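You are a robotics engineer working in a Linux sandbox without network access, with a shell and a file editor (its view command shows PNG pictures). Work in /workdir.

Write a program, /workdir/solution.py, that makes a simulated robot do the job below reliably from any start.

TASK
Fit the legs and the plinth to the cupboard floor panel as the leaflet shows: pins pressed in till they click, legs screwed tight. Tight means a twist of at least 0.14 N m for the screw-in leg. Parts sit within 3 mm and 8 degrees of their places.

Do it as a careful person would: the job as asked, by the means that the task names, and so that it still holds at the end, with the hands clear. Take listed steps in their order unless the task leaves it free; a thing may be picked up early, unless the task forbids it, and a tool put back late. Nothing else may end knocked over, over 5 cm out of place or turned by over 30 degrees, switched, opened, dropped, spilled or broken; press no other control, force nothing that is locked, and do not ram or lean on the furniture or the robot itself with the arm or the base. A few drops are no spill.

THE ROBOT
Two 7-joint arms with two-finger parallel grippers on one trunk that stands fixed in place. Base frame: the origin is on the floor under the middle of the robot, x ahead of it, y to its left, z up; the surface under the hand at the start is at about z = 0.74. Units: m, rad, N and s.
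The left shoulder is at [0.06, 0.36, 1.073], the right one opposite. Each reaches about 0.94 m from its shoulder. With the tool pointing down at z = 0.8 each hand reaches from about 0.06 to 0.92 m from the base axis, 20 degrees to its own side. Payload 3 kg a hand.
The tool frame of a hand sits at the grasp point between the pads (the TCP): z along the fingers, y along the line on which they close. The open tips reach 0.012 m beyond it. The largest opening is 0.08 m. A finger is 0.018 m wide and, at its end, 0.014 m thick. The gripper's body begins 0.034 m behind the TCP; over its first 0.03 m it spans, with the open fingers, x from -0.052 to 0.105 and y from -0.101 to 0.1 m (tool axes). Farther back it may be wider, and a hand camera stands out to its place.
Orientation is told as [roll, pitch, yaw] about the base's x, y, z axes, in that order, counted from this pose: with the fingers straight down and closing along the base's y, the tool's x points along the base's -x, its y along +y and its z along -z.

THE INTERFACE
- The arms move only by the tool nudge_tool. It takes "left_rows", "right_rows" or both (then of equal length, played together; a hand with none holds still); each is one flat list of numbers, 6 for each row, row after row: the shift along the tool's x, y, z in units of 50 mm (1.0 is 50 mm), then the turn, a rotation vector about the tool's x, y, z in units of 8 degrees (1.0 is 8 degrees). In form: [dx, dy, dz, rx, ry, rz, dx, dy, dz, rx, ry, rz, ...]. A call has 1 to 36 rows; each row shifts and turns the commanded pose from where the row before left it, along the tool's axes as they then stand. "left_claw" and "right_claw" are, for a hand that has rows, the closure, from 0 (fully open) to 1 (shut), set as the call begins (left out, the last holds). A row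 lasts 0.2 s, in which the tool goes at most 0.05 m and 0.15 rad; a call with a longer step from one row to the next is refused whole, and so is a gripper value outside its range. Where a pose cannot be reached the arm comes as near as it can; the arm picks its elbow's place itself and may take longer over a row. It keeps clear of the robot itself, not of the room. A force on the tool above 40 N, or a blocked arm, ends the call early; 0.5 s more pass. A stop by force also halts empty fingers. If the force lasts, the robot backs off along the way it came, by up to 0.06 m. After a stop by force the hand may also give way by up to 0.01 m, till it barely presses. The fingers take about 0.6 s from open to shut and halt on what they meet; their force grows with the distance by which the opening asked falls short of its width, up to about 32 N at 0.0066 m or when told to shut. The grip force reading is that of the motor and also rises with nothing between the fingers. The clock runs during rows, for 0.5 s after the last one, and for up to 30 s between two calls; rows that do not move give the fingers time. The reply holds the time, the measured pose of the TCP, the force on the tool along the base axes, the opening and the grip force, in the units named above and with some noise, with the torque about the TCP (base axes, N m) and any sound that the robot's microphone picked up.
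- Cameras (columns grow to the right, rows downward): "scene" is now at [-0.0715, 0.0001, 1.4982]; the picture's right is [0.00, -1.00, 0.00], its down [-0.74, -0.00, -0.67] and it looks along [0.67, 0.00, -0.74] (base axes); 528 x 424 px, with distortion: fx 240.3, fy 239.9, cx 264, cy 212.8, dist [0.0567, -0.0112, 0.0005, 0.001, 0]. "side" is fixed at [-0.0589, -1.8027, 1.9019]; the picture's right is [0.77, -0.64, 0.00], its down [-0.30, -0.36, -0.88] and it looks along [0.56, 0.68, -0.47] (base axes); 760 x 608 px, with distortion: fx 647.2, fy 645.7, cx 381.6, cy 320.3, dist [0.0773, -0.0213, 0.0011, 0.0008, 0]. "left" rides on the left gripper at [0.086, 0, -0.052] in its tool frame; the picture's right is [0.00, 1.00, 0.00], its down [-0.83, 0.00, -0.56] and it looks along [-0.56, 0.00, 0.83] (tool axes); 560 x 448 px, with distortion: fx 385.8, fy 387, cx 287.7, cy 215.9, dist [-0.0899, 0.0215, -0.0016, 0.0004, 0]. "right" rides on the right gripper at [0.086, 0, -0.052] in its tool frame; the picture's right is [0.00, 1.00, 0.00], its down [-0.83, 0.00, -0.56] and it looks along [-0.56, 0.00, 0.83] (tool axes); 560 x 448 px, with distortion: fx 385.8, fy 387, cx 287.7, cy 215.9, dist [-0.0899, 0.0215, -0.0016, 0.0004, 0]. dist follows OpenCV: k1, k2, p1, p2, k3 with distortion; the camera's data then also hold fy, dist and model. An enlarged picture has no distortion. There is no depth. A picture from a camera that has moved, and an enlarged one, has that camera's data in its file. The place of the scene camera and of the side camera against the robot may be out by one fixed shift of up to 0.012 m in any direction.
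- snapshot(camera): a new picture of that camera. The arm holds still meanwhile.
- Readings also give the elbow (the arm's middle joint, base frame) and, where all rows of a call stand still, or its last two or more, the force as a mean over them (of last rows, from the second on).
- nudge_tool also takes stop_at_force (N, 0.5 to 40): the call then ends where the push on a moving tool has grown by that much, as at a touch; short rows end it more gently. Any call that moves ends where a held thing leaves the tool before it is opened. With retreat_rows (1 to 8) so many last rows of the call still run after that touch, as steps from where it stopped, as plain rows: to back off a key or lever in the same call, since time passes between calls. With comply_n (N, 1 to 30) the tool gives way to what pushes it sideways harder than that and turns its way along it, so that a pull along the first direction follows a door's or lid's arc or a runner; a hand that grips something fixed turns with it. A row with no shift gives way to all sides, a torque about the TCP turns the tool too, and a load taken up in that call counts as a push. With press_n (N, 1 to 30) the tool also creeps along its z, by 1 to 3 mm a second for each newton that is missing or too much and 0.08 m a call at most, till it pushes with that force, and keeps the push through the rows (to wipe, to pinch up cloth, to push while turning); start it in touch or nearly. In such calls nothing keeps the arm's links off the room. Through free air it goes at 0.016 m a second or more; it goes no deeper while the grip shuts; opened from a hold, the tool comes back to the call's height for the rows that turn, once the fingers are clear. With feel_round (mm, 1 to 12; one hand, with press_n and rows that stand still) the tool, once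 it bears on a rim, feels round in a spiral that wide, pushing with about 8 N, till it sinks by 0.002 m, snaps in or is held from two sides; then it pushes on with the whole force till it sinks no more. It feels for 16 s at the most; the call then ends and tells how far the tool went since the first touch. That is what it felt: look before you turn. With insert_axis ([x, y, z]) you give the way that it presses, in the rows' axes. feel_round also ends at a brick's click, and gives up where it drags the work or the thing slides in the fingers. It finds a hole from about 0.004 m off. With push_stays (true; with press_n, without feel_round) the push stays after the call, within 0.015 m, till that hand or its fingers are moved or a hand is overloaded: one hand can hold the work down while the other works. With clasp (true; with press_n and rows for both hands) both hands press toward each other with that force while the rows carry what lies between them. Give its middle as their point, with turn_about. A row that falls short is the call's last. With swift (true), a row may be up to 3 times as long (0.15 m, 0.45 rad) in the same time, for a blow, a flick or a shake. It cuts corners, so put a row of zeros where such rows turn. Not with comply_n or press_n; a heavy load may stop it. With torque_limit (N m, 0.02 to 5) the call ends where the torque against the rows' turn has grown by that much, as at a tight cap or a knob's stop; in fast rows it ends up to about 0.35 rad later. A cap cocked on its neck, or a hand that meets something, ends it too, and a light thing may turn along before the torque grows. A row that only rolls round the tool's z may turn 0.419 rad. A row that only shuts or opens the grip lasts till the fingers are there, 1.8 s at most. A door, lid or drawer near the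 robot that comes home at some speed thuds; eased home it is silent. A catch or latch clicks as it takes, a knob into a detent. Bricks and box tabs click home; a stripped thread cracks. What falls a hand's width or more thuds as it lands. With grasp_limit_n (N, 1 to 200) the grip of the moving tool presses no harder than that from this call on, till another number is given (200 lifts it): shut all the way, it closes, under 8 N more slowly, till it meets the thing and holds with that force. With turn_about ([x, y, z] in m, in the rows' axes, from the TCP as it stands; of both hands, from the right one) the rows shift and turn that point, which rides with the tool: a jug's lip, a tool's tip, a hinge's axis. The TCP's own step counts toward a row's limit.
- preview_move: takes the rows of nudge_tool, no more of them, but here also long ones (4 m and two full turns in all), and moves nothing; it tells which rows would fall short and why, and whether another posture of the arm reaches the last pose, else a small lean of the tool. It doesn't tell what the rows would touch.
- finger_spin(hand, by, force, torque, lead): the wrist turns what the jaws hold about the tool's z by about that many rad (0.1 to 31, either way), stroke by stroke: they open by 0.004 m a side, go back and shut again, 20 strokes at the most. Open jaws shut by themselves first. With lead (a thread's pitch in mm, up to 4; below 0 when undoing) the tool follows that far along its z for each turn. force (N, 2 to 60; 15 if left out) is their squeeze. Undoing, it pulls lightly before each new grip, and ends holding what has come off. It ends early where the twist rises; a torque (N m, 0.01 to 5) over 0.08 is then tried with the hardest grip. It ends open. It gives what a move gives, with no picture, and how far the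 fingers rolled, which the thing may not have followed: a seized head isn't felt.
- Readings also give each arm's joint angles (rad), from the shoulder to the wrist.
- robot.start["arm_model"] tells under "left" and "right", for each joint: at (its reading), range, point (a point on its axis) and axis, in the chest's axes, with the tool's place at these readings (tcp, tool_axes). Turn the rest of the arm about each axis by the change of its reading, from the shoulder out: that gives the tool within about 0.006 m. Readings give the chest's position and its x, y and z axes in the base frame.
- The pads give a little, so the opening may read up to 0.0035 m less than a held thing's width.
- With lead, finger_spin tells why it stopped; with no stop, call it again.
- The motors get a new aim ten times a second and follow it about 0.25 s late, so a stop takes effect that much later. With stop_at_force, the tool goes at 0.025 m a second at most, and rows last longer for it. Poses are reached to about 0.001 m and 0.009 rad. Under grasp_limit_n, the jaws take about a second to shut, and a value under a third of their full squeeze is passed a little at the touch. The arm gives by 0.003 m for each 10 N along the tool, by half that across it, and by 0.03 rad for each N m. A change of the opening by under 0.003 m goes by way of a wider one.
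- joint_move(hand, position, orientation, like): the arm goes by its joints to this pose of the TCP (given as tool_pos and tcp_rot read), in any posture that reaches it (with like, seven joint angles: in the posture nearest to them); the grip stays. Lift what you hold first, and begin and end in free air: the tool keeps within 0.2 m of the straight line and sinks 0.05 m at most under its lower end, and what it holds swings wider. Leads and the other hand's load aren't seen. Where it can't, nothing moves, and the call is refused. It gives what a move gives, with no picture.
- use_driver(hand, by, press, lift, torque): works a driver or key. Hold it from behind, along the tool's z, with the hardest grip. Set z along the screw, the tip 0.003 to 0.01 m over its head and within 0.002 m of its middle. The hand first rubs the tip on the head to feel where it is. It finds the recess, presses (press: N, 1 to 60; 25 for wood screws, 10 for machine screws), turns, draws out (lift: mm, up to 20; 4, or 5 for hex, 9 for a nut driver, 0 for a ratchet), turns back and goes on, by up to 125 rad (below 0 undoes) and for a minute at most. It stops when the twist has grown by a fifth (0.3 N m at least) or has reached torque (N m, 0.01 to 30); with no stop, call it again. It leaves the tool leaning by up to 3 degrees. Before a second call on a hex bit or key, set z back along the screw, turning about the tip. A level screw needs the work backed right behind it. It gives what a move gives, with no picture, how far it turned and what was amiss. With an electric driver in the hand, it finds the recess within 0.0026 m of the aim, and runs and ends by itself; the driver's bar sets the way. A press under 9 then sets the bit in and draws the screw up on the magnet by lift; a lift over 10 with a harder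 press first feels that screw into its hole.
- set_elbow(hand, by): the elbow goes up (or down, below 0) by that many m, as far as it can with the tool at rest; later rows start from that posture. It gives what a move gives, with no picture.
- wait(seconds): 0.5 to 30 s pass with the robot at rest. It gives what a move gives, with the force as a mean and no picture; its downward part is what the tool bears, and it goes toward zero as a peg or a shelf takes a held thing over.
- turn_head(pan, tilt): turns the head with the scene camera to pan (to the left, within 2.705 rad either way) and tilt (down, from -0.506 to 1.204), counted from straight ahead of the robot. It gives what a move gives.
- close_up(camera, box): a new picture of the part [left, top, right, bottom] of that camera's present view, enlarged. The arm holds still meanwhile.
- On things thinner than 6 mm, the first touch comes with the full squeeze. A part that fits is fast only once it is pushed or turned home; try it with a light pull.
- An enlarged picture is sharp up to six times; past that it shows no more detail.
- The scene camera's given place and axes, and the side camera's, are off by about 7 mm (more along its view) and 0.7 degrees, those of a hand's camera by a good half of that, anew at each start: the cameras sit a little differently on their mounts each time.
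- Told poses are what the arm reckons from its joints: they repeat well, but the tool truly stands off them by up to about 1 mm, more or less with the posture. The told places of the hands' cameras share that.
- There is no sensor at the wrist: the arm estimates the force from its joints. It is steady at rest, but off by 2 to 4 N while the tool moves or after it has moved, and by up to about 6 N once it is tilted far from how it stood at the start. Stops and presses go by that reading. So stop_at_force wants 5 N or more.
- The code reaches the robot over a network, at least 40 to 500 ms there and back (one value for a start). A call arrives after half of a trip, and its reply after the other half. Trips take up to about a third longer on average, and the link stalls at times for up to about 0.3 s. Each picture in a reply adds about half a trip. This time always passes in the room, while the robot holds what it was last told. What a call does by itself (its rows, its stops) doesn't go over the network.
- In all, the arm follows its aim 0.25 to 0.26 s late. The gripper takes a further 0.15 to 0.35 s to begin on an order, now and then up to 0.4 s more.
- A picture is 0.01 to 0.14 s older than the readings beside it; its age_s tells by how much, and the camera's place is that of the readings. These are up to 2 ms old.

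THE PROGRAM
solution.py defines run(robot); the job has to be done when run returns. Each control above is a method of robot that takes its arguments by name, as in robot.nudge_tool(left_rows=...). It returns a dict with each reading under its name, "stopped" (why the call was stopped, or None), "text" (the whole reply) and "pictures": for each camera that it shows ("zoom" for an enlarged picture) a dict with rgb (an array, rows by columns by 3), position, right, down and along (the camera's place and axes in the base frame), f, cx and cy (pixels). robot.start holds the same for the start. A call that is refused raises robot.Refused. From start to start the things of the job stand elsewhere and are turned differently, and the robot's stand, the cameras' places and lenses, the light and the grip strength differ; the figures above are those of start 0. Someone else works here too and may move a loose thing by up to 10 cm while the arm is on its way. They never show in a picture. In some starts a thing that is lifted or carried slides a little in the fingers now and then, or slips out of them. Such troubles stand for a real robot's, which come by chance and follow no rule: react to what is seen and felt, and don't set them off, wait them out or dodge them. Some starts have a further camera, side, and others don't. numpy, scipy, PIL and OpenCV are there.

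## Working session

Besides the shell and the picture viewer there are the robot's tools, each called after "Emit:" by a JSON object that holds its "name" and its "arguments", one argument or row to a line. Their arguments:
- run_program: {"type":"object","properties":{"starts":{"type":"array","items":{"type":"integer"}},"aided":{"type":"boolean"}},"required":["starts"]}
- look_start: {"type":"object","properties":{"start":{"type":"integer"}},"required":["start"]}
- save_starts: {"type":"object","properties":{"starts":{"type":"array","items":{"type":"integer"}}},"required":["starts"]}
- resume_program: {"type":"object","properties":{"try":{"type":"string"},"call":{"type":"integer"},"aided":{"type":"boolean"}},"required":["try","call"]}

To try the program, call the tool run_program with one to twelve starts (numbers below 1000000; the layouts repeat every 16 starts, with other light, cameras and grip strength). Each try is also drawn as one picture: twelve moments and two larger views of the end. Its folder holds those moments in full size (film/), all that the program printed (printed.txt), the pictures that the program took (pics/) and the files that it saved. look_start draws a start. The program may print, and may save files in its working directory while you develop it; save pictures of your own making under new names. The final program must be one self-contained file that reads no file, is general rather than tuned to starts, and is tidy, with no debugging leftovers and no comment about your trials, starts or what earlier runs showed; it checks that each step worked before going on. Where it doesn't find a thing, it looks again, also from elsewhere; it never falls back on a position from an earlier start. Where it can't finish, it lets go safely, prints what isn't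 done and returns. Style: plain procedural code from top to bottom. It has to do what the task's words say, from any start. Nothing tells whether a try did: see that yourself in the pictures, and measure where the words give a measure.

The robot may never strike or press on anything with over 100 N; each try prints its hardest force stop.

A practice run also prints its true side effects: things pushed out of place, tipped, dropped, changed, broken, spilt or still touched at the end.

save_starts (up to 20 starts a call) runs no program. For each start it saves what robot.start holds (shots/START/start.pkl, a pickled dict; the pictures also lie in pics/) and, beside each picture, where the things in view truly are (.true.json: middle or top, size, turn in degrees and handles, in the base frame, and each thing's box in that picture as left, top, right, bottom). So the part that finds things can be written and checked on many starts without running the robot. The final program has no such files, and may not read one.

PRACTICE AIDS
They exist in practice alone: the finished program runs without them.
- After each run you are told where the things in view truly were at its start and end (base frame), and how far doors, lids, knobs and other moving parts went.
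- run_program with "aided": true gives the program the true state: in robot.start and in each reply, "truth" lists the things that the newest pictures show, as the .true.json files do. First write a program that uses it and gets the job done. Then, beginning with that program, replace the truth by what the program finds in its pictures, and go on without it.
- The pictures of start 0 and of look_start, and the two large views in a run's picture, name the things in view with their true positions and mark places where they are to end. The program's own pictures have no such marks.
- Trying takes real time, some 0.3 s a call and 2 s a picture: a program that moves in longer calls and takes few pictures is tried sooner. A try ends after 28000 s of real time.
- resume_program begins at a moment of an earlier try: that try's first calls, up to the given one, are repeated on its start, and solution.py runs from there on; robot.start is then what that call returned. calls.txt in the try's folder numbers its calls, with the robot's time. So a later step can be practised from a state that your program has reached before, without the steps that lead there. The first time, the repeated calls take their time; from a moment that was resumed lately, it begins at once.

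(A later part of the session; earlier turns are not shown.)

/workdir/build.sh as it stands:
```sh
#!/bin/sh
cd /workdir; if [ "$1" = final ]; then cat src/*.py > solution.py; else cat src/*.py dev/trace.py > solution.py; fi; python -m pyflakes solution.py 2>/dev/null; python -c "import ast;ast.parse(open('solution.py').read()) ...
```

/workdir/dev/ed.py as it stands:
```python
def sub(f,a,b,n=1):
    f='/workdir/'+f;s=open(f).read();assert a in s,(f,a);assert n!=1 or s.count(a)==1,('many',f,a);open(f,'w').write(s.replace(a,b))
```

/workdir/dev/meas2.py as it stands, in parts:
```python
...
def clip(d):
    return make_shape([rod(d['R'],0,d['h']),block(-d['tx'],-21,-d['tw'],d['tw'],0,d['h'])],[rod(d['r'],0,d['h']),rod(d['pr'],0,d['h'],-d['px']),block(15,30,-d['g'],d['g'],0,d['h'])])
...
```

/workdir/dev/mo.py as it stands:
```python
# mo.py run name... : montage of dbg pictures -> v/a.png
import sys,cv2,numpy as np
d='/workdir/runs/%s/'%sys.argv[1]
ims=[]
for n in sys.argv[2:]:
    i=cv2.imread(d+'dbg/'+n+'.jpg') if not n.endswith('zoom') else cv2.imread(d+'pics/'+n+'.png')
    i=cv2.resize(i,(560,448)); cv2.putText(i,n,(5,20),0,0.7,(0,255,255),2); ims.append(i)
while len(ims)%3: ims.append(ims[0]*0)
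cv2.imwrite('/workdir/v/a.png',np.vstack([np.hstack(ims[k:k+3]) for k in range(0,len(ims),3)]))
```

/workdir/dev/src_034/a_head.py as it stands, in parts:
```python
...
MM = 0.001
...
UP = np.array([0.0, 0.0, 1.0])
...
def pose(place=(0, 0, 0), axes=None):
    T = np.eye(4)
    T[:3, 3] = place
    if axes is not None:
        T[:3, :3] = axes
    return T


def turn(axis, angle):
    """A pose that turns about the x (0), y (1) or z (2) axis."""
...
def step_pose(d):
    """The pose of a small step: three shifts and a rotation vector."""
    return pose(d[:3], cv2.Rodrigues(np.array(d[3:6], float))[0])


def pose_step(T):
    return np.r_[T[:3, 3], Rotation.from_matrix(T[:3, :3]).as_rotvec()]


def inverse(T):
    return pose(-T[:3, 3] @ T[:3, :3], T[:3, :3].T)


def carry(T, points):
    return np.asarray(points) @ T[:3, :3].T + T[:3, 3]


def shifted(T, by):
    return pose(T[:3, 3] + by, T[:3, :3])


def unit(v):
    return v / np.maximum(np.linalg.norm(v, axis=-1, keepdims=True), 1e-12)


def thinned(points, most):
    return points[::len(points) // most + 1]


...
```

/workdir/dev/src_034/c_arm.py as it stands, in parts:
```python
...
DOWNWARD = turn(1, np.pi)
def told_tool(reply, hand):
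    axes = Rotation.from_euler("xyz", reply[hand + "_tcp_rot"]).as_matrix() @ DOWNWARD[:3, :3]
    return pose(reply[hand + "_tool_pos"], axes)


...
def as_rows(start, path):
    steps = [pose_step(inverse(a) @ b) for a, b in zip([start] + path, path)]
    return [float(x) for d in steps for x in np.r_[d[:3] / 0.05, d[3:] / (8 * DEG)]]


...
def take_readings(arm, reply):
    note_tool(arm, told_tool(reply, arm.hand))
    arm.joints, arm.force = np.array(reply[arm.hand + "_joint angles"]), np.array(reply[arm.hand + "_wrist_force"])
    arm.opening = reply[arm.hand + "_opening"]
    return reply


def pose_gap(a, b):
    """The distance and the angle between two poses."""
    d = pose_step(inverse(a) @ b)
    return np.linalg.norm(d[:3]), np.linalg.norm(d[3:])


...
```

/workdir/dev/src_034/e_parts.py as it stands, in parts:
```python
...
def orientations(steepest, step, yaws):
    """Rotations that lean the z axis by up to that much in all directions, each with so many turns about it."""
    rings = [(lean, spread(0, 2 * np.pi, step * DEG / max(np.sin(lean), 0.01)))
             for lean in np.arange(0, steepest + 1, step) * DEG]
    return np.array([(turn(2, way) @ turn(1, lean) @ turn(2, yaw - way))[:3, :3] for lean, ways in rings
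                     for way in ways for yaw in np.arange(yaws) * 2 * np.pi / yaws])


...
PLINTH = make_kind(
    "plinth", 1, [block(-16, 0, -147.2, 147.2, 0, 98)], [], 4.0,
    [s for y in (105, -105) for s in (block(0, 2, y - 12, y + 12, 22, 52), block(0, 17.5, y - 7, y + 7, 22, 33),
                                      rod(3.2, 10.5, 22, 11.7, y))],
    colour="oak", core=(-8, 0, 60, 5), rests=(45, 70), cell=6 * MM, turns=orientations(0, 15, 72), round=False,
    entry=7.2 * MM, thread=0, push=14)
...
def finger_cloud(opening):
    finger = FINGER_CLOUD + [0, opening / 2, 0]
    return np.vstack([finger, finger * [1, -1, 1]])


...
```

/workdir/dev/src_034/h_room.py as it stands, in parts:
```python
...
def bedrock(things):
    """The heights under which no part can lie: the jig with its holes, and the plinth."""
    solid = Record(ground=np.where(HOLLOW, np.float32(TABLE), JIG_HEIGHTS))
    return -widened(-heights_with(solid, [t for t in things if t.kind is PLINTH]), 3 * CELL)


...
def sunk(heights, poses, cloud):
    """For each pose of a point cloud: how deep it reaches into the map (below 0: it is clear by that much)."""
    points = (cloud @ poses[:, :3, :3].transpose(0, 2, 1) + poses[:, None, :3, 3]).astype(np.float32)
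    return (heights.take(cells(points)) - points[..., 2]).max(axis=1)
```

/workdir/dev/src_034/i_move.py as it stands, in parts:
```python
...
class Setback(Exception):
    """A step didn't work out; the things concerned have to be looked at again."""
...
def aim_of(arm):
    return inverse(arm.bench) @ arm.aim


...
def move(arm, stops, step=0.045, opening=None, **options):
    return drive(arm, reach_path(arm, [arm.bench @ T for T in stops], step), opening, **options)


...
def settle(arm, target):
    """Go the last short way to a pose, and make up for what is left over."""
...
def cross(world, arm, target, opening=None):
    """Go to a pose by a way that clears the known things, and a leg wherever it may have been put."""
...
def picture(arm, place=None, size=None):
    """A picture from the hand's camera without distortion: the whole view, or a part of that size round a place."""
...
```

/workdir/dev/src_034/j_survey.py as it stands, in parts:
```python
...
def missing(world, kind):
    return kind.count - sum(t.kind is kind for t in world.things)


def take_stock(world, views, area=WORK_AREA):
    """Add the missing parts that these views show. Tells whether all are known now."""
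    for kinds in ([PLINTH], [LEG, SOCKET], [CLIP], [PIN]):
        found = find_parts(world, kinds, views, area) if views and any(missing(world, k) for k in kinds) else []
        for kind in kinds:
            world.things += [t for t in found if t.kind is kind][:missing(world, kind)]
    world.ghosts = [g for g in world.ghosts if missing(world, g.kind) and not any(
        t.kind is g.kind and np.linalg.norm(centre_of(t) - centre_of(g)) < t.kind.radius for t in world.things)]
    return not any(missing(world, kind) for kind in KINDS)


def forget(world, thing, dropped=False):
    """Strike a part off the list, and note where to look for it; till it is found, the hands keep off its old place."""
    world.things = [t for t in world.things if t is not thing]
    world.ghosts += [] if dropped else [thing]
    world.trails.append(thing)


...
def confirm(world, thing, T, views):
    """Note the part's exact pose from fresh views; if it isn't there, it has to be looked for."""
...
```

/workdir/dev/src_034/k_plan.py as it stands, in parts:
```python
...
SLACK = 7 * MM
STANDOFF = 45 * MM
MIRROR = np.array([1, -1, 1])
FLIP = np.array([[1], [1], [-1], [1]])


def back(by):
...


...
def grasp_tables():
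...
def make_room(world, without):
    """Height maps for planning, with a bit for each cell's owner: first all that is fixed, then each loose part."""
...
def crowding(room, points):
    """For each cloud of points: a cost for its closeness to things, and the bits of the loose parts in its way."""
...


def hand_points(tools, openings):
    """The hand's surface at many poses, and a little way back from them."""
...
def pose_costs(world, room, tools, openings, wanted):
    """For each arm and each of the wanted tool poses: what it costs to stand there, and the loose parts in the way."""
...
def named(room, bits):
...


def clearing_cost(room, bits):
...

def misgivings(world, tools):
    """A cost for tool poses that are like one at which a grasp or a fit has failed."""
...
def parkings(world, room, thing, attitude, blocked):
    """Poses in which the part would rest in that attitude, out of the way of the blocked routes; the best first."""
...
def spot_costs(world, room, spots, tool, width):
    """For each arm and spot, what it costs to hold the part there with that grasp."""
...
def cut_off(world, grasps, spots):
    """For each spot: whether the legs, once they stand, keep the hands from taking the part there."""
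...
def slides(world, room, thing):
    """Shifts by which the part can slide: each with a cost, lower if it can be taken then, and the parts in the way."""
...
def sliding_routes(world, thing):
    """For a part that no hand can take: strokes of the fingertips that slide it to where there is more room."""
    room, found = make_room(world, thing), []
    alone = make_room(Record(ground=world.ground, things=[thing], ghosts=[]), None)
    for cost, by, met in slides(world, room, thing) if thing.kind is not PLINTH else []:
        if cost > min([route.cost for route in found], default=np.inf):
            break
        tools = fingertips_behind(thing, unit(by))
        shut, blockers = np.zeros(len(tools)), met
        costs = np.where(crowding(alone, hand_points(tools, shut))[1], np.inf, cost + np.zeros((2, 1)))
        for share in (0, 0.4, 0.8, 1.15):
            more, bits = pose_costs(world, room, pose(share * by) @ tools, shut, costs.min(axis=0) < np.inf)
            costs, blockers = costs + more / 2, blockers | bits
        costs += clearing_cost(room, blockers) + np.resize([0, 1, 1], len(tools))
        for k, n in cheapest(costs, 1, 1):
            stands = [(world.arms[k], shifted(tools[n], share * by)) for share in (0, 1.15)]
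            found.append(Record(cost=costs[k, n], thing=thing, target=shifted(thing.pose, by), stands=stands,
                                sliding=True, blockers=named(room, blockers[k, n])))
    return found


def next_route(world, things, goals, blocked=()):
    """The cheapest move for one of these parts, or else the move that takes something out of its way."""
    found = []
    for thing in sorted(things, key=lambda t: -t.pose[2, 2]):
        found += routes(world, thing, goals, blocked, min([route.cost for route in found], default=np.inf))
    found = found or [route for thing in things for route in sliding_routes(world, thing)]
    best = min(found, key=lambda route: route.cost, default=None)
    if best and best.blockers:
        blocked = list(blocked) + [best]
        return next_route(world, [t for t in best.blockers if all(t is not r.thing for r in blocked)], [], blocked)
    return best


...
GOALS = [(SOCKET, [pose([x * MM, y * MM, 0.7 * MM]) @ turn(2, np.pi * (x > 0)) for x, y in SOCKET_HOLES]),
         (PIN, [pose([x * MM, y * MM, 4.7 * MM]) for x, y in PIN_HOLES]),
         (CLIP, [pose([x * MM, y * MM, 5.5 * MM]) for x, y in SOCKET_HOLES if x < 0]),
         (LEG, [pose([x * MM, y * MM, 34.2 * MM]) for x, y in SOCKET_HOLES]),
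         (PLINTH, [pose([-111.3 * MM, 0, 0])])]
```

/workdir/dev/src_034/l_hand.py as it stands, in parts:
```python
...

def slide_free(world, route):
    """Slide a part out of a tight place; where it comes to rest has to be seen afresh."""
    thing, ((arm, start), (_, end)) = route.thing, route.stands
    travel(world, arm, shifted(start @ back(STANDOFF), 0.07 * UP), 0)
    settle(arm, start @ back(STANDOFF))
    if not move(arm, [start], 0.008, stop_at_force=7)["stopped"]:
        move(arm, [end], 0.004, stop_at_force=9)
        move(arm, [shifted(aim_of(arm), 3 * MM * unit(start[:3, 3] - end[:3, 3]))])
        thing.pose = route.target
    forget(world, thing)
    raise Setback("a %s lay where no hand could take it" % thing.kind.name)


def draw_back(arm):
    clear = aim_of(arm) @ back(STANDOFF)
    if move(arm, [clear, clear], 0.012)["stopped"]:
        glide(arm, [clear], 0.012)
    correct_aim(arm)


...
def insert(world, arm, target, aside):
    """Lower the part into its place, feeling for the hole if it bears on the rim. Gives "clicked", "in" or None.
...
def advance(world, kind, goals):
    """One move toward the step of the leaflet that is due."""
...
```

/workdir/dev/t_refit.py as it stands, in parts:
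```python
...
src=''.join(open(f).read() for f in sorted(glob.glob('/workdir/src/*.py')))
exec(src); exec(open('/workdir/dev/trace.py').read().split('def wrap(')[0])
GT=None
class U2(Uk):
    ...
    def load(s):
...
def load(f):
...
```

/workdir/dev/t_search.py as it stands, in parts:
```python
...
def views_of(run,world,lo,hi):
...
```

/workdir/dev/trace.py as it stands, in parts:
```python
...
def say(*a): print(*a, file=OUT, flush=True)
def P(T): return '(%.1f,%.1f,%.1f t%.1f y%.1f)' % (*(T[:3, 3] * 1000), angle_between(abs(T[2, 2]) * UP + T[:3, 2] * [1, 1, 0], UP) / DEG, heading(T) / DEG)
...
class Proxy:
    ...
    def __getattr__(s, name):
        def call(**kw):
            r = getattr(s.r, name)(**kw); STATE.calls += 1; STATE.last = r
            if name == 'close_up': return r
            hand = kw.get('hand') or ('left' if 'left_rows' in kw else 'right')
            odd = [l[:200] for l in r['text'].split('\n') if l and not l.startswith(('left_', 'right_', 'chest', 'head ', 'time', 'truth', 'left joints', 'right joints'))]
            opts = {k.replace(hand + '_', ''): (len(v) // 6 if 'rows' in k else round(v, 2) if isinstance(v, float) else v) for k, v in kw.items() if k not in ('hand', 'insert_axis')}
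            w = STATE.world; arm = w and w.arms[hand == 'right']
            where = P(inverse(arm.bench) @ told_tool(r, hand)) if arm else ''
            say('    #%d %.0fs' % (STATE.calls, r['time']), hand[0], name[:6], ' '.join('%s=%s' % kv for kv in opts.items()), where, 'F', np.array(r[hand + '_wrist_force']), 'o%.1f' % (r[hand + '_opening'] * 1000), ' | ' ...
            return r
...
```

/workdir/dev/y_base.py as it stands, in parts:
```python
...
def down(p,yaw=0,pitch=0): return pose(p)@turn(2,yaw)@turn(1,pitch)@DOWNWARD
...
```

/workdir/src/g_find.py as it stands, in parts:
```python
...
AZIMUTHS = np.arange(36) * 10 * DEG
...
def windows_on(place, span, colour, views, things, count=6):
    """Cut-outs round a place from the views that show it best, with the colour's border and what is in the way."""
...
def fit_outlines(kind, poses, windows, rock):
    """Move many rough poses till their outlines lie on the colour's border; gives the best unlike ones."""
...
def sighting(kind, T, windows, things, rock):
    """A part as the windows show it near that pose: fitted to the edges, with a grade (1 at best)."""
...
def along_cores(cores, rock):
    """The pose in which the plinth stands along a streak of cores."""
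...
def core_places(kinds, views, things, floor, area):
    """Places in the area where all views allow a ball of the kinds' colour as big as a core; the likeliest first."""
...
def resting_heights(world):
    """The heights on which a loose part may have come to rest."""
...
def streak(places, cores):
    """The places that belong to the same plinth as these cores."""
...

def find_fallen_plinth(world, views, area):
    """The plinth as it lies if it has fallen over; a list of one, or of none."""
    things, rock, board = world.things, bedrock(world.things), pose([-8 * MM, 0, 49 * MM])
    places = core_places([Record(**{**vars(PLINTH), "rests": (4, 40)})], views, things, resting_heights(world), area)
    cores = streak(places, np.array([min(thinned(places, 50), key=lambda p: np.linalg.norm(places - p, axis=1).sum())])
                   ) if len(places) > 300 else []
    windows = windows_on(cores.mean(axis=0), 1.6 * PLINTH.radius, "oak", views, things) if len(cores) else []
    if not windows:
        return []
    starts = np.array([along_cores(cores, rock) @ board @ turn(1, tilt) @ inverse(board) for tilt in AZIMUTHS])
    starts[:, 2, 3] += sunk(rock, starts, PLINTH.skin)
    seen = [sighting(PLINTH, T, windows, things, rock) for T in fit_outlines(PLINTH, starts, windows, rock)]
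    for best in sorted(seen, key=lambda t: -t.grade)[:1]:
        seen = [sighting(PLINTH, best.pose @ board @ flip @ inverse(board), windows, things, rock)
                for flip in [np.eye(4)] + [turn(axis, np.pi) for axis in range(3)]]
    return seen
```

View /workdir/v/a.png

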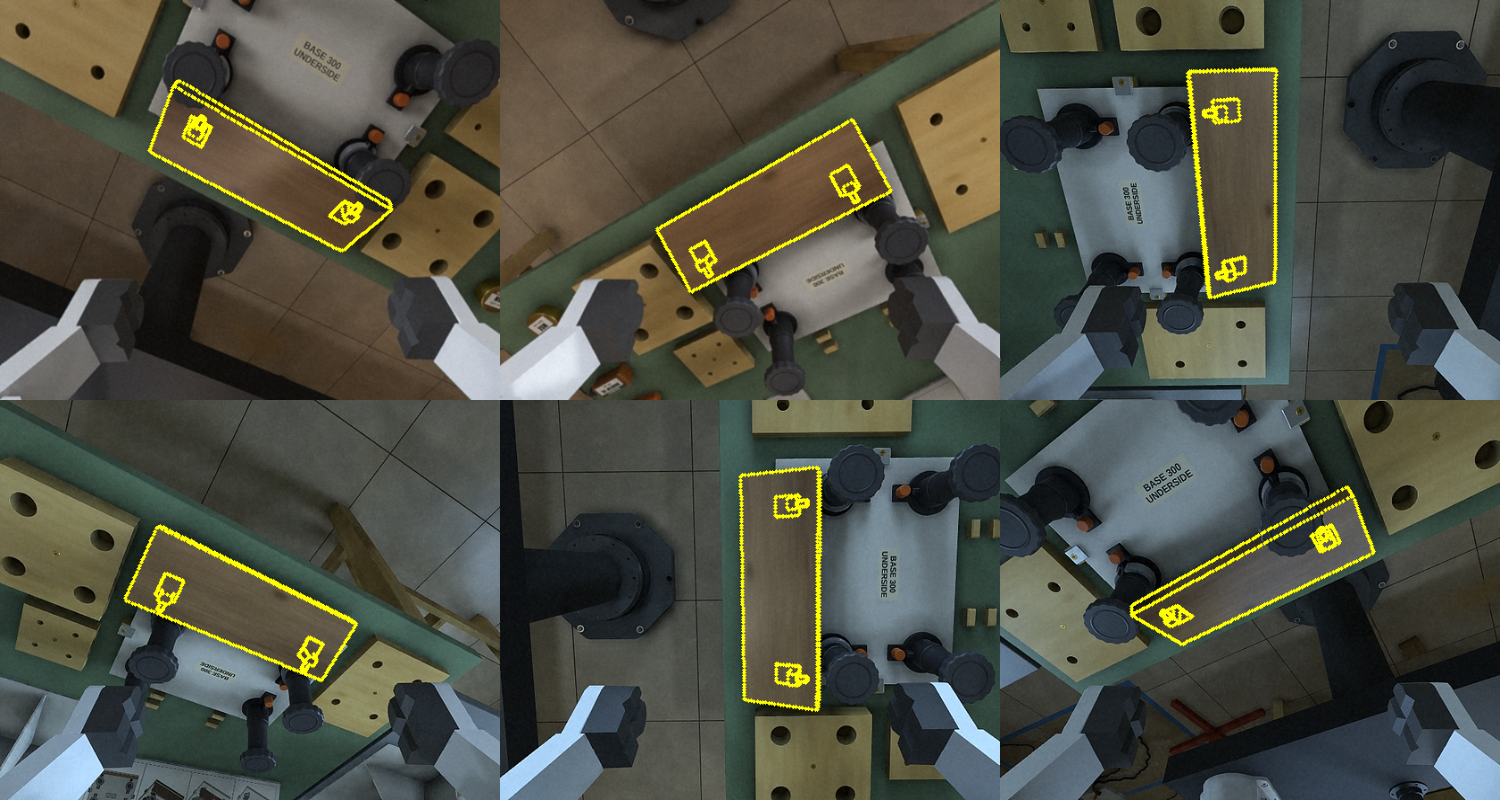

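```bash
cd /workdir && export OMP_NUM_THREADS=1 OPENBLAS_NUM_THREADS=1 && grep -m3 "press_n" runs/034_start76/log.txt | cut -c1-400; cat > /tmp/e2.py <<'E'
import sys; sys.path.insert(0,'/workdir/dev')
from ed import sub
s=open('/workdir/src/g_find.py').read()
s=s[:s.index('def find_fallen_plinth')]+'''def find_fallen_plinth(world, views, area):
    """The plinth as it lies if it has fallen over; a list of one, or of none."""
    things, rock, board = world.things, bedrock(world.things), pose([-8 * MM, 0, 49 * MM])
    places = core_places([Record(**{**vars(PLINTH), "rests": (4, 40)})], views, things, resting_heights(world), area)
    if len(places) < 300:
        return []
    cores = max((streak(places, place[None]) for place in thinned(places, 10)), key=len)
    windows = windows_on(cores.mean(axis=0), 1.6 * PLINTH.radius, "oak", views, things)
    starts = np.array([along_cores(cores, rock) @ board @ turn(1, tilt) @ inverse(board) for tilt in AZIMUTHS])
    starts[:, 2, 3] += sunk(rock, starts, PLINTH.skin)
    poses = fit_outlines(PLINTH, starts, windows, rock) if windows else []
    seen = [sighting(PLINTH, T @ board @ flip @ inverse(board), windows, things, rock)
            for T in poses for flip in [np.eye(4)] + [turn(axis, np.pi) for axis in range(3)]]
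    seen.sort(key=lambda t: 30 * max(sunk(rock, t.pose[None], PLINTH.skin)[0], 0) - t.grade - 0.03 * t.pose[2, 2])
    return [t for t in seen[:1] if t.grade > 0.6]


'''
open('/workdir/src/g_find.py','w').write(s)
sub('src/j_survey.py','''        for kind in kinds:
            world.things +=''','''        if views and not found and kinds[0] is PLINTH and missing(world, PLINTH):
            found = find_fallen_plinth(world, views, area)
        for kind in kinds:
            world.things +=''')
sub('src/k_plan.py','''def next_route(''','''def pinch_point(T, side):
    """Where a fingertip takes the plinth to raise it: on one of its ends, near the top edge."""
    return carry(T, [-8 * MM, side * PLINTH.hi[1], PINCH_HEIGHT])


def fingertips_on(point, inward):
    """Poses of the shut hand, leaning and turned in all ways, in which just one corner of its tip is at a point."""
    tools, cloud = [], finger_cloud(0)[finger_cloud(0)[:, 2] > -12 * MM]
    for axes in orientations(45, 15, 24) @ DOWNWARD[:3, :3]:
        depth = cloud @ axes.T @ inward
        foremost = cloud[depth > depth.max() - 1.2 * MM]
        if np.ptp(foremost, axis=0).max() < 7 * MM and foremost[:, 2].min() > 5 * MM:
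            tools.append(pose(point - axes @ cloud[depth.argmax()], axes))
    return np.array(tools)


def raising_routes(world, thing, blocked):
    """For a plinth that has fallen over: both hands take it by its ends, so that it swings upright, and set it down."""
    T, room = thing.pose, make_room(world, thing)
    alone = make_room(Record(ground=world.ground, things=[], ghosts=[thing]), None)
    foot, left = carry(T, [-8 * MM, 0, 0]), np.sign(T[1, 1])
    arc = [foot + (PINCH_HEIGHT + 25 * MM * s) * unit((1 - s) * T[:3, 2] + s * UP) for s in np.linspace(0, 1, 7)]
    shifts, stands, cost, bits = arc - arc[0], [], 0, 0
    for k, side in enumerate((left, -left)):
        tools = fingertips_on(pinch_point(T, side), -side * T[:3, 1])
        shut, apart = np.zeros(len(tools)), pose(PINCH_GAP * side * T[:3, 1]) @ tools
        costs, blockers = np.where(crowding(alone, hand_points(apart, shut))[0] < np.inf, 0, np.inf), 0
        for poses in [apart] + [pose(by) @ tools for by in shifts[::2]]:
            more, met = pose_costs(world, room, poses, shut, costs < np.inf)
            costs, blockers = costs + more[k] / 3, blockers | met[k]
        costs += clearing_cost(room, blockers) + misgivings(world, tools)
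        stands.append((world.arms[k], tools[costs.argmin()]))
        cost, bits = cost + costs.min(), bits | blockers[costs.argmin()]
    hanging = pose(arc[0]) @ turn(2, np.arctan2(-T[0, 1], T[1, 1])) @ pose([8 * MM, 0, -PINCH_HEIGHT])
    spots = parkings(world, room, thing, np.eye(4), blocked)
    costs = spots.cost + 40 * cut_off(world, world.grasps["plinth"], spots)
    costs += 3 * np.arccos(np.clip(spots.poses[:, :3, 1] @ hanging[:3, 1], -1, 1)) ** 2
    for k, (_, tool) in enumerate(stands):
        costs += spot_costs(world, room, spots, inverse(hanging) @ tool, 0)[k]
    if cost + costs.min(initial=np.inf) == np.inf:
        return []
    return [Record(cost=cost, thing=thing, target=spots.poses[costs.argmin()], stands=stands, sliding=True,
                   hanging=hanging, shifts=shifts, blockers=named(room, bits))]


def next_route(''')
sub('src/k_plan.py','''    found = found or [route for thing in things for route in sliding_routes(world, thing)]
''','''    found = found or [route for t in things
                      for route in (raising_routes(world, t, blocked) if t.kind is PLINTH else sliding_routes(world, t))]
''')
sub('src/k_plan.py',''' in slides(world, room, thing) if thing.kind is not PLINTH else []:''',''' in slides(world, room, thing):''')
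sub('src/k_plan.py','''STANDOFF = 45 * MM
''','''STANDOFF = 45 * MM
PINCH_HEIGHT = 88 * MM
PINCH_GAP = 5 * MM
''')
E
python /tmp/e2.py; cat > dev/t_raise.py <<'E'
import sys;sys.path.insert(0,'/workdir/dev'); args=sys.argv[1:]; sys.argv=sys.argv[:1]
import t_refit; from t_search import *
def Q(T): return '(c %s up %s long %s)'%(carry(T,[-0.008,0,0.049])*1000,T[:3,2]*100,T[:3,1]*100)
for a in args:
    run,st,lo,hi=a.split(',')
    w=U2(open(f'/workdir/runs/{run}/dbg/state{int(st):03d}.pkl','rb')).load(); views=views_of(run,w,int(lo),int(hi)); w.grasps=grasp_tables()
    w.things=[t for t in w.things if t.kind is not PLINTH]; w.ghosts=[]; t0=time.time()
    print(take_stock(w,views),[(Q(t.pose),round(t.grade,2)) for t in w.things if t.kind is PLINTH],'%.0fs'%(time.time()-t0))
    pickle.dump([t.pose for t in w.things if t.kind is PLINTH],open('/workdir/dev/fallen.pkl','wb'))
    r=next_route(w,[t for t in w.things if t.kind is PLINTH],GOALS[-1][1])
    if r and r.sliding: print('cost',r.cost,[(P(T),T[:3,2]*100) for _,T in r.stands],'->',P(r.target),r.shifts*1000,'%.0fs'%(time.time()-t0))
    else: print(r and r.cost)
E
python dev/t_raise.py 034_start76,641,626,633
```

```text
    #70 245s l nudge_ rows=3 press_n=14 (61.4,105.1,28.5 t0.1 y179.9) F [-0.3  0.8 12.8] o37.5  
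    #96 297s l nudge_ rows=3 press_n=14 (-62.3,105.0,29.2 t0.9 y49.9) F [ 2.   0.7 13. ] o36.8  
    #121 343s l nudge_ rows=3 press_n=14 (-61.2,-104.5,29.0 t0.7 y49.6) F [ 0.5  1.5 14. ] o36.8  
True [('(c [-131.7  -19.8   16.7] up [94.5  0.4 32.7] long [ -0.4 100.    0.1])', np.float64(0.85))] 20s
cost 1.2217304763960302 [('(-107.0,144.4,28.6 t45.0 y-112.3)', array([  6.5, -70.4, -70.7])), ('(-83.1,-181.9,37.8 t15.0 y-105.5)', array([  0. ,  25.9, -96.6]))] -> (-160.8,-20.0,-17.2 t0.0 y0.0) [[  0.    0.    0. ]
 [ -2.7  -0.   16.1]
 [-10.7  -0.   34.7]
 [-24.9  -0.1  53.1]
 [-43.8  -0.2  68.2]
 [-64.1  -0.2  78.4]
 [-83.2  -0.3  84.2]] 24s
```

```bash
cd /workdir && export OMP_NUM_THREADS=1 OPENBLAS_NUM_THREADS=1 && cat > /tmp/e3.py <<'E'
import sys; sys.path.insert(0,'/workdir/dev')
from ed import sub
sub('src/l_hand.py','''def draw_back(arm):''','''def clasp(world, frames, step):
    """Press both hands toward each other, and move them as a frame between them moves through these poses."""
    path = []
    for a, b in zip(frames, frames[1:]):
        distance, angle = pose_gap(a, b)
        count = int((distance + 0.25 * angle) / step) + 1
        path += [a @ step_pose(s * pose_step(inverse(a) @ b)) for s in np.arange(1, count + 1) / count]
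    for part in (path[k:k + 36] for k in range(0, len(path), 36)):
        aims = {arm.hand: [arm.bench @ T @ inverse(frames[0]) @ aim_of(arm) for T in part] for arm in world.arms}
        rows = {arm.hand + "_rows": as_rows(arm.aim, aims[arm.hand]) for arm in world.arms}
        reply, frames = world.robot.nudge_tool(clasp=True, press_n=10, **rows), part[-1:]
        for arm in world.arms:
            take_readings(arm, reply)
            arm.aim = aims[arm.hand][-1]


def stand_up(world, route):
    """Raise the fallen plinth between the fingertips of both hands, and stand it on a free spot."""
    thing, planned, views = route.thing, route.thing.pose, []
    apart = [PINCH_GAP * side * np.sign(planned[1, 1]) * planned[:3, 1] for side in (1, -1)]
    world.failed += [tool for _, tool in route.stands]
    for (arm, tool), gap in zip(route.stands, apart):
        arm.resting = False
        cross(world, arm, shifted(tool @ back(STANDOFF), gap + 0.05 * UP), 0)
        views.append(picture(arm))
    moved = confirm(world, thing, planned, views) @ inverse(planned)
    for (arm, tool), gap in zip(route.stands, apart):
        settle(arm, shifted(moved @ tool @ back(STANDOFF), gap))
        move(arm, [shifted(moved @ tool, gap)], 0.008, stop_at_force=7)
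    arc = [shifted(route.hanging, by) for by in route.shifts]
    level = max([t.pose[2, 3] + t.kind.hi[2] for t in world.things if t is not thing]) + 25 * MM
    high = [shifted(T, max(level - T[2, 3], 0) * UP) for T in (arc[-1], route.target)]
    clasp(world, [arc[0]] * 8, 0.02)
    clasp(world, arc + high + [shifted(route.target, 15 * MM * UP)] * 3, 0.02)
    clasp(world, [shifted(route.target, z * MM * UP) for z in (15, -3)], 0.004)
    turned = (route.target @ inverse(route.hanging))[:3, :3]
    for arm, gap in zip(world.arms, apart):
        move(arm, [shifted(aim_of(arm), 2 * turned @ gap)], 0.003)
    thing.pose = route.target
    forget(world, thing)
    raise Setback("the plinth had fallen over")


def draw_back(arm):''')
sub('src/l_hand.py','''        slide_free(world, route)
''','''        (stand_up if route.thing.kind is PLINTH else slide_free)(world, route)
''')
sub('dev/trace.py',"""            return r
        return call""","""            if 'left_rows' in kw and 'right_rows' in kw: say('       r', P(inverse(w.arms[1].bench) @ told_tool(r, 'right')), 'F', np.array(r['right_wrist_force']))
            return r
        return call""")
sub('dev/trace.py',"if k not in ('hand', 'insert_axis')}","if k not in ('hand', 'insert_axis', 'turn_about')}")
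E
python /tmp/e3.py; cat > dev/extra.py <<'E'
T=pickle.load(open('/workdir/dev/fallen.pkl','rb'))[0]
t=Record(kind=PLINTH,pose=T,grade=0.8,fitted=False,spots=[]); world.things.append(t); world.ghosts=[]; world.trails=[]
_c=clasp
def c2(world,frames,step,_c=_c):
    if len(frames)>9:
        _c(world,frames[:7],step); [picture(a) for a in world.arms]; world.robot.close_up(camera='scene',box=[180,140,380,300]); frames=frames[6:]
    _c(world,frames,step); [picture(a) for a in world.arms]; world.robot.close_up(camera='scene',box=[180,140,380,300])
globals()['clasp']=c2
try: advance(world,PLINTH,GOALS[-1][1])
except Setback as e: print(e)
[picture(a) for a in world.arms]
E
echo /workdir/runs/034_start76/dbg/state641.pkl > dev/resume.txt; ./build.sh
```

```text
2432 solution.py
```

Emit:
{"name": "resume_program", "arguments": {
  "try": "034_start76",
  "call": 641
}}

```text
start 76: the program ran to its end; ended at 2008 s after 33 calls; force stops 0; side effects: none; picture: runs/035_start76/film.png
truly, at the start (base frame, m): leg socket middle [0.575, 0.336, 0.767], turned -86.0 degrees; leg socket middle [0.575, 0.247, 0.767], turned -95.0 degrees; leg socket middle [0.683, 0.334, 0.767], turned -93.0 degrees; leg socket middle [0.803, 0.331, 0.762], turned 98.0 degrees; grey ring clip middle [0.929, 0.232, 0.747], turned -118.0 degrees; grey ring clip middle [0.789, 0.257, 0.747], turned 87.0 degrees; short oak plinth middle [0.847, 0.03, 0.789], turned -90.0 degrees; orange locking pin middle [0.542, 0.034, 0.754], turned 24.0 degrees; orange locking pin middle [0.593, -0.144, 0.747], turned -12.0 degrees; orange locking pin middle [0.851, -0.231, 0.754], turned -41.0 degrees; screw-in leg middle [0.56, -0.188, 0.789], turned -90.0 degrees; screw-in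 leg middle [0.56, -0.275, 0.789], turned -90.0 degrees; screw-in leg middle [0.65, -0.188, 0.789], turned -90.0 degrees; screw-in leg middle [0.65, -0.275, 0.789], turned -90.0 degrees; peg carton middle [0.64, -0.4, 0.753], turned -95.0 degrees; oil bottle middle [0.72, -0.403, 0.753], turned -86.0 degrees
truly, at the end (base frame, m): leg socket middle [0.64, 0.135, 0.769], turned -90.0 degrees; leg socket middle [0.744, 0.135, 0.769], turned 90.0 degrees; leg socket middle [0.64, -0.075, 0.769], turned -89.0 degrees; leg socket middle [0.743, -0.075, 0.769], turned 89.0 degrees; grey ring clip middle [0.619, -0.076, 0.772], turned -89.0 degrees; grey ring clip middle [0.619, 0.135, 0.772], turned -90.0 degrees; short oak plinth middle [0.549, 0.014, 0.764], turned -90.0 degrees; orange locking pin middle [0.716, -0.075, 0.761], turned -63.0 degrees; orange locking pin middle [0.716, 0.135, 0.761], turned 26.0 degrees; orange locking pin middle [0.667, -0.075, 0.762], turned 52.0 degrees; screw-in leg middle [0.63, -0.076, 0.814], turned 119.0 degrees; screw-in leg middle [0.753, 0.134, 0.814], turned 29.0 degrees; screw-in leg middle [0.63, 0.135, 0.814], turned 93.0 degrees; screw-in leg middle [0.753, -0.075, 0.814], turned 157.0 degrees; repair wax middle [0.56, -0.4, 0.751], turned -82.0 degrees; peg carton middle [0.64, -0.4, 0.753], turned -95.0 degrees
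truly, parts that move: spares box right front ear turns from 90 (shut) to 0 (open) degrees: -0 at the start, -0 to -0 on the way, -0 at the end
the plinth had fallen over
```

```bash
cd /workdir; cut -c1-260 runs/035_start76/log.txt; ls runs/035_start76/pics | grep png | tr '\n' ' '; python dev/mo.py 035_start76 $(ls runs/035_start76/pics | grep zoom.png | tail -16 | head -15| sed 's/.png//')
```

```text
STATE 641
ROUTE slide plinth (-175.4,-20.0,-6.9 t70.9 y0.3) left (-107.0,144.4,28.6 t45.0 y-112.3) -> (-83.1,-181.9,37.8 t15.0 y-105.5) cpu 20
    #642 1957s l nudge_ rows=19 claw=1.0 (-110.1,181.5,109.4 t45.0 y-112.1) F [ 1.3  0.1 -0.7] o0.0  J[0.   0.34 0.12 2.25 1.19 0.8  0.44] low 242/242
UNWIND right [-0.4  0.7  1.2  1.5 -0.7  1.3 -1.8]
    #644 1959s r nudge_ rows=2 (-27.8,-94.2,340.5 t0.3 y-29.9) F [-1.6  1.1  1.6] o80.0  
    #645 1963s r joint_ position=[0.58, -0.25, 1.12] orientation=[0, 0, 0] like=[0.12885701873768501, -0.08160188860049176, 0.0775020131292533, 2.0370125459105854, 0.006787538567388313, 1.185971456493228, 0.2033854403763804] (-110.8,-280.5,361.4 t0.3 y179.8) F
    #646 1968s r nudge_ rows=16 claw=1.0 (-82.6,-198.7,131.3 t14.9 y-105.2) F [-0.6 -0.1  0.6] o0.0  
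  refit plinth grade 0.86 (-175.7,-19.6,-7.4 t71.1 y0.6) moved [-0.3  0.3 -0.6  0.1  0.2 -0. ]
    #648 1971s l nudge_ rows=5 (-109.8,181.5,59.6 t45.0 y-112.1) F [ 2.2  0.8 -0.2] o0.0  J[-0.    0.47  0.13  2.21  1.25  0.75  0.34] low 197/197
    #649 1974s l nudge_ rows=6 stop_at_force=7 (-106.7,149.9,27.5 t44.9 y-112.1) F [ 1.7  0.3 -0.9] o0.0  J[0.03 0.56 0.17 2.15 1.32 0.69 0.3 ] low 167/166
    #650 1976s r nudge_ rows=5 (-83.3,-198.8,79.2 t14.8 y-105.3) F [ 0.3 -1.2  0.6] o0.0  
    #651 1977s r nudge_ rows=2 (-83.2,-199.0,80.5 t14.8 y-105.3) F [ 0.1 -1.1  0. ] o0.0  
    #652 1978s r nudge_ rows=2 (-82.7,-198.4,79.4 t14.9 y-105.8) F [ 0.5 -1.6  1.1] o0.0  
    #653 1980s r nudge_ rows=2 (-82.7,-198.5,80.5 t15.2 y-105.6) F [-2.6  0.5 -0.8] o0.0  
    #654 1983s r nudge_ rows=6 stop_at_force=7 (-83.2,-186.9,37.0 t15.2 y-105.6) F [ 0.8 -0.7  1.9] o0.0  
    #655 1985s l nudge_ clasp=True press_n=10 rows=7 right_rows=7 (-105.7,143.6,27.9 t44.7 y-111.6) F [ 1.6  9.5 -1.3] o0.0  J[0.04 0.57 0.17 2.15 1.33 0.68 0.3 ] low 167/167
       r (-82.8,-179.1,37.0 t15.0 y-105.6) F [ -0.9 -10.3   1.2]
    #659 1990s l nudge_ clasp=True press_n=10 rows=10 right_rows=10 (-188.3,143.1,111.2 t44.7 y-111.4) F [ 3.  11.2 -2.8] o0.0  J[0.04 0.19 0.21 2.48 1.38 0.7  0.36] low 248/248
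       r (-166.1,-180.2,119.7 t14.9 y-105.6) F [  0.2 -11.6  -0.4]
    #663 1997s l nudge_ clasp=True press_n=10 rows=16 right_rows=16 (-178.9,143.4,84.1 t44.7 y-111.5) F [ 1.6 10.2 -1.4] o0.0  J[0.04 0.29 0.2  2.43 1.41 0.68 0.29] low 223/223
       r (-158.4,-179.4,92.1 t15.0 y-105.6) F [-0.3 -9.2 -2. ]
    #667 2001s l nudge_ clasp=True press_n=10 rows=5 right_rows=5 (-179.3,143.0,66.1 t44.7 y-111.5) F [ 1.7 10.5 -2.6] o0.0  J[0.04 0.34 0.2  2.41 1.44 0.67 0.25] low 207/207
       r (-158.1,-179.8,74.4 t14.9 y-105.7) F [ 0.1 -9.7 -1.2]
    #671 2005s l nudge_ rows=4 (-179.7,148.8,66.5 t44.9 y-112.0) F [ 1.8  2.4 -1.2] o0.0  J[0.03 0.34 0.2  2.41 1.42 0.69 0.24] low 207/208
    #672 2007s r nudge_ rows=4 (-158.7,-186.1,74.6 t15.2 y-105.6) F [ 0.2 -2.   1.3] o0.0  
FORGET plinth (-160.8,-20.0,-17.2 t0.0 y0.0)
SETBACK the plinth had fallen over
END real 1190 cpu 21 calls 674
700_zoom.png 703_zoom.png 707_zoom.png 716_zoom.png 717_zoom.png 718_zoom.png 720_zoom.png 721_zoom.png 722_zoom.png 724_zoom.png 725_zoom.png 726_zoom.png 728_zoom.png 729_zoom.png 730_zoom.png 733_zoom.png 734_zoom.png 
```

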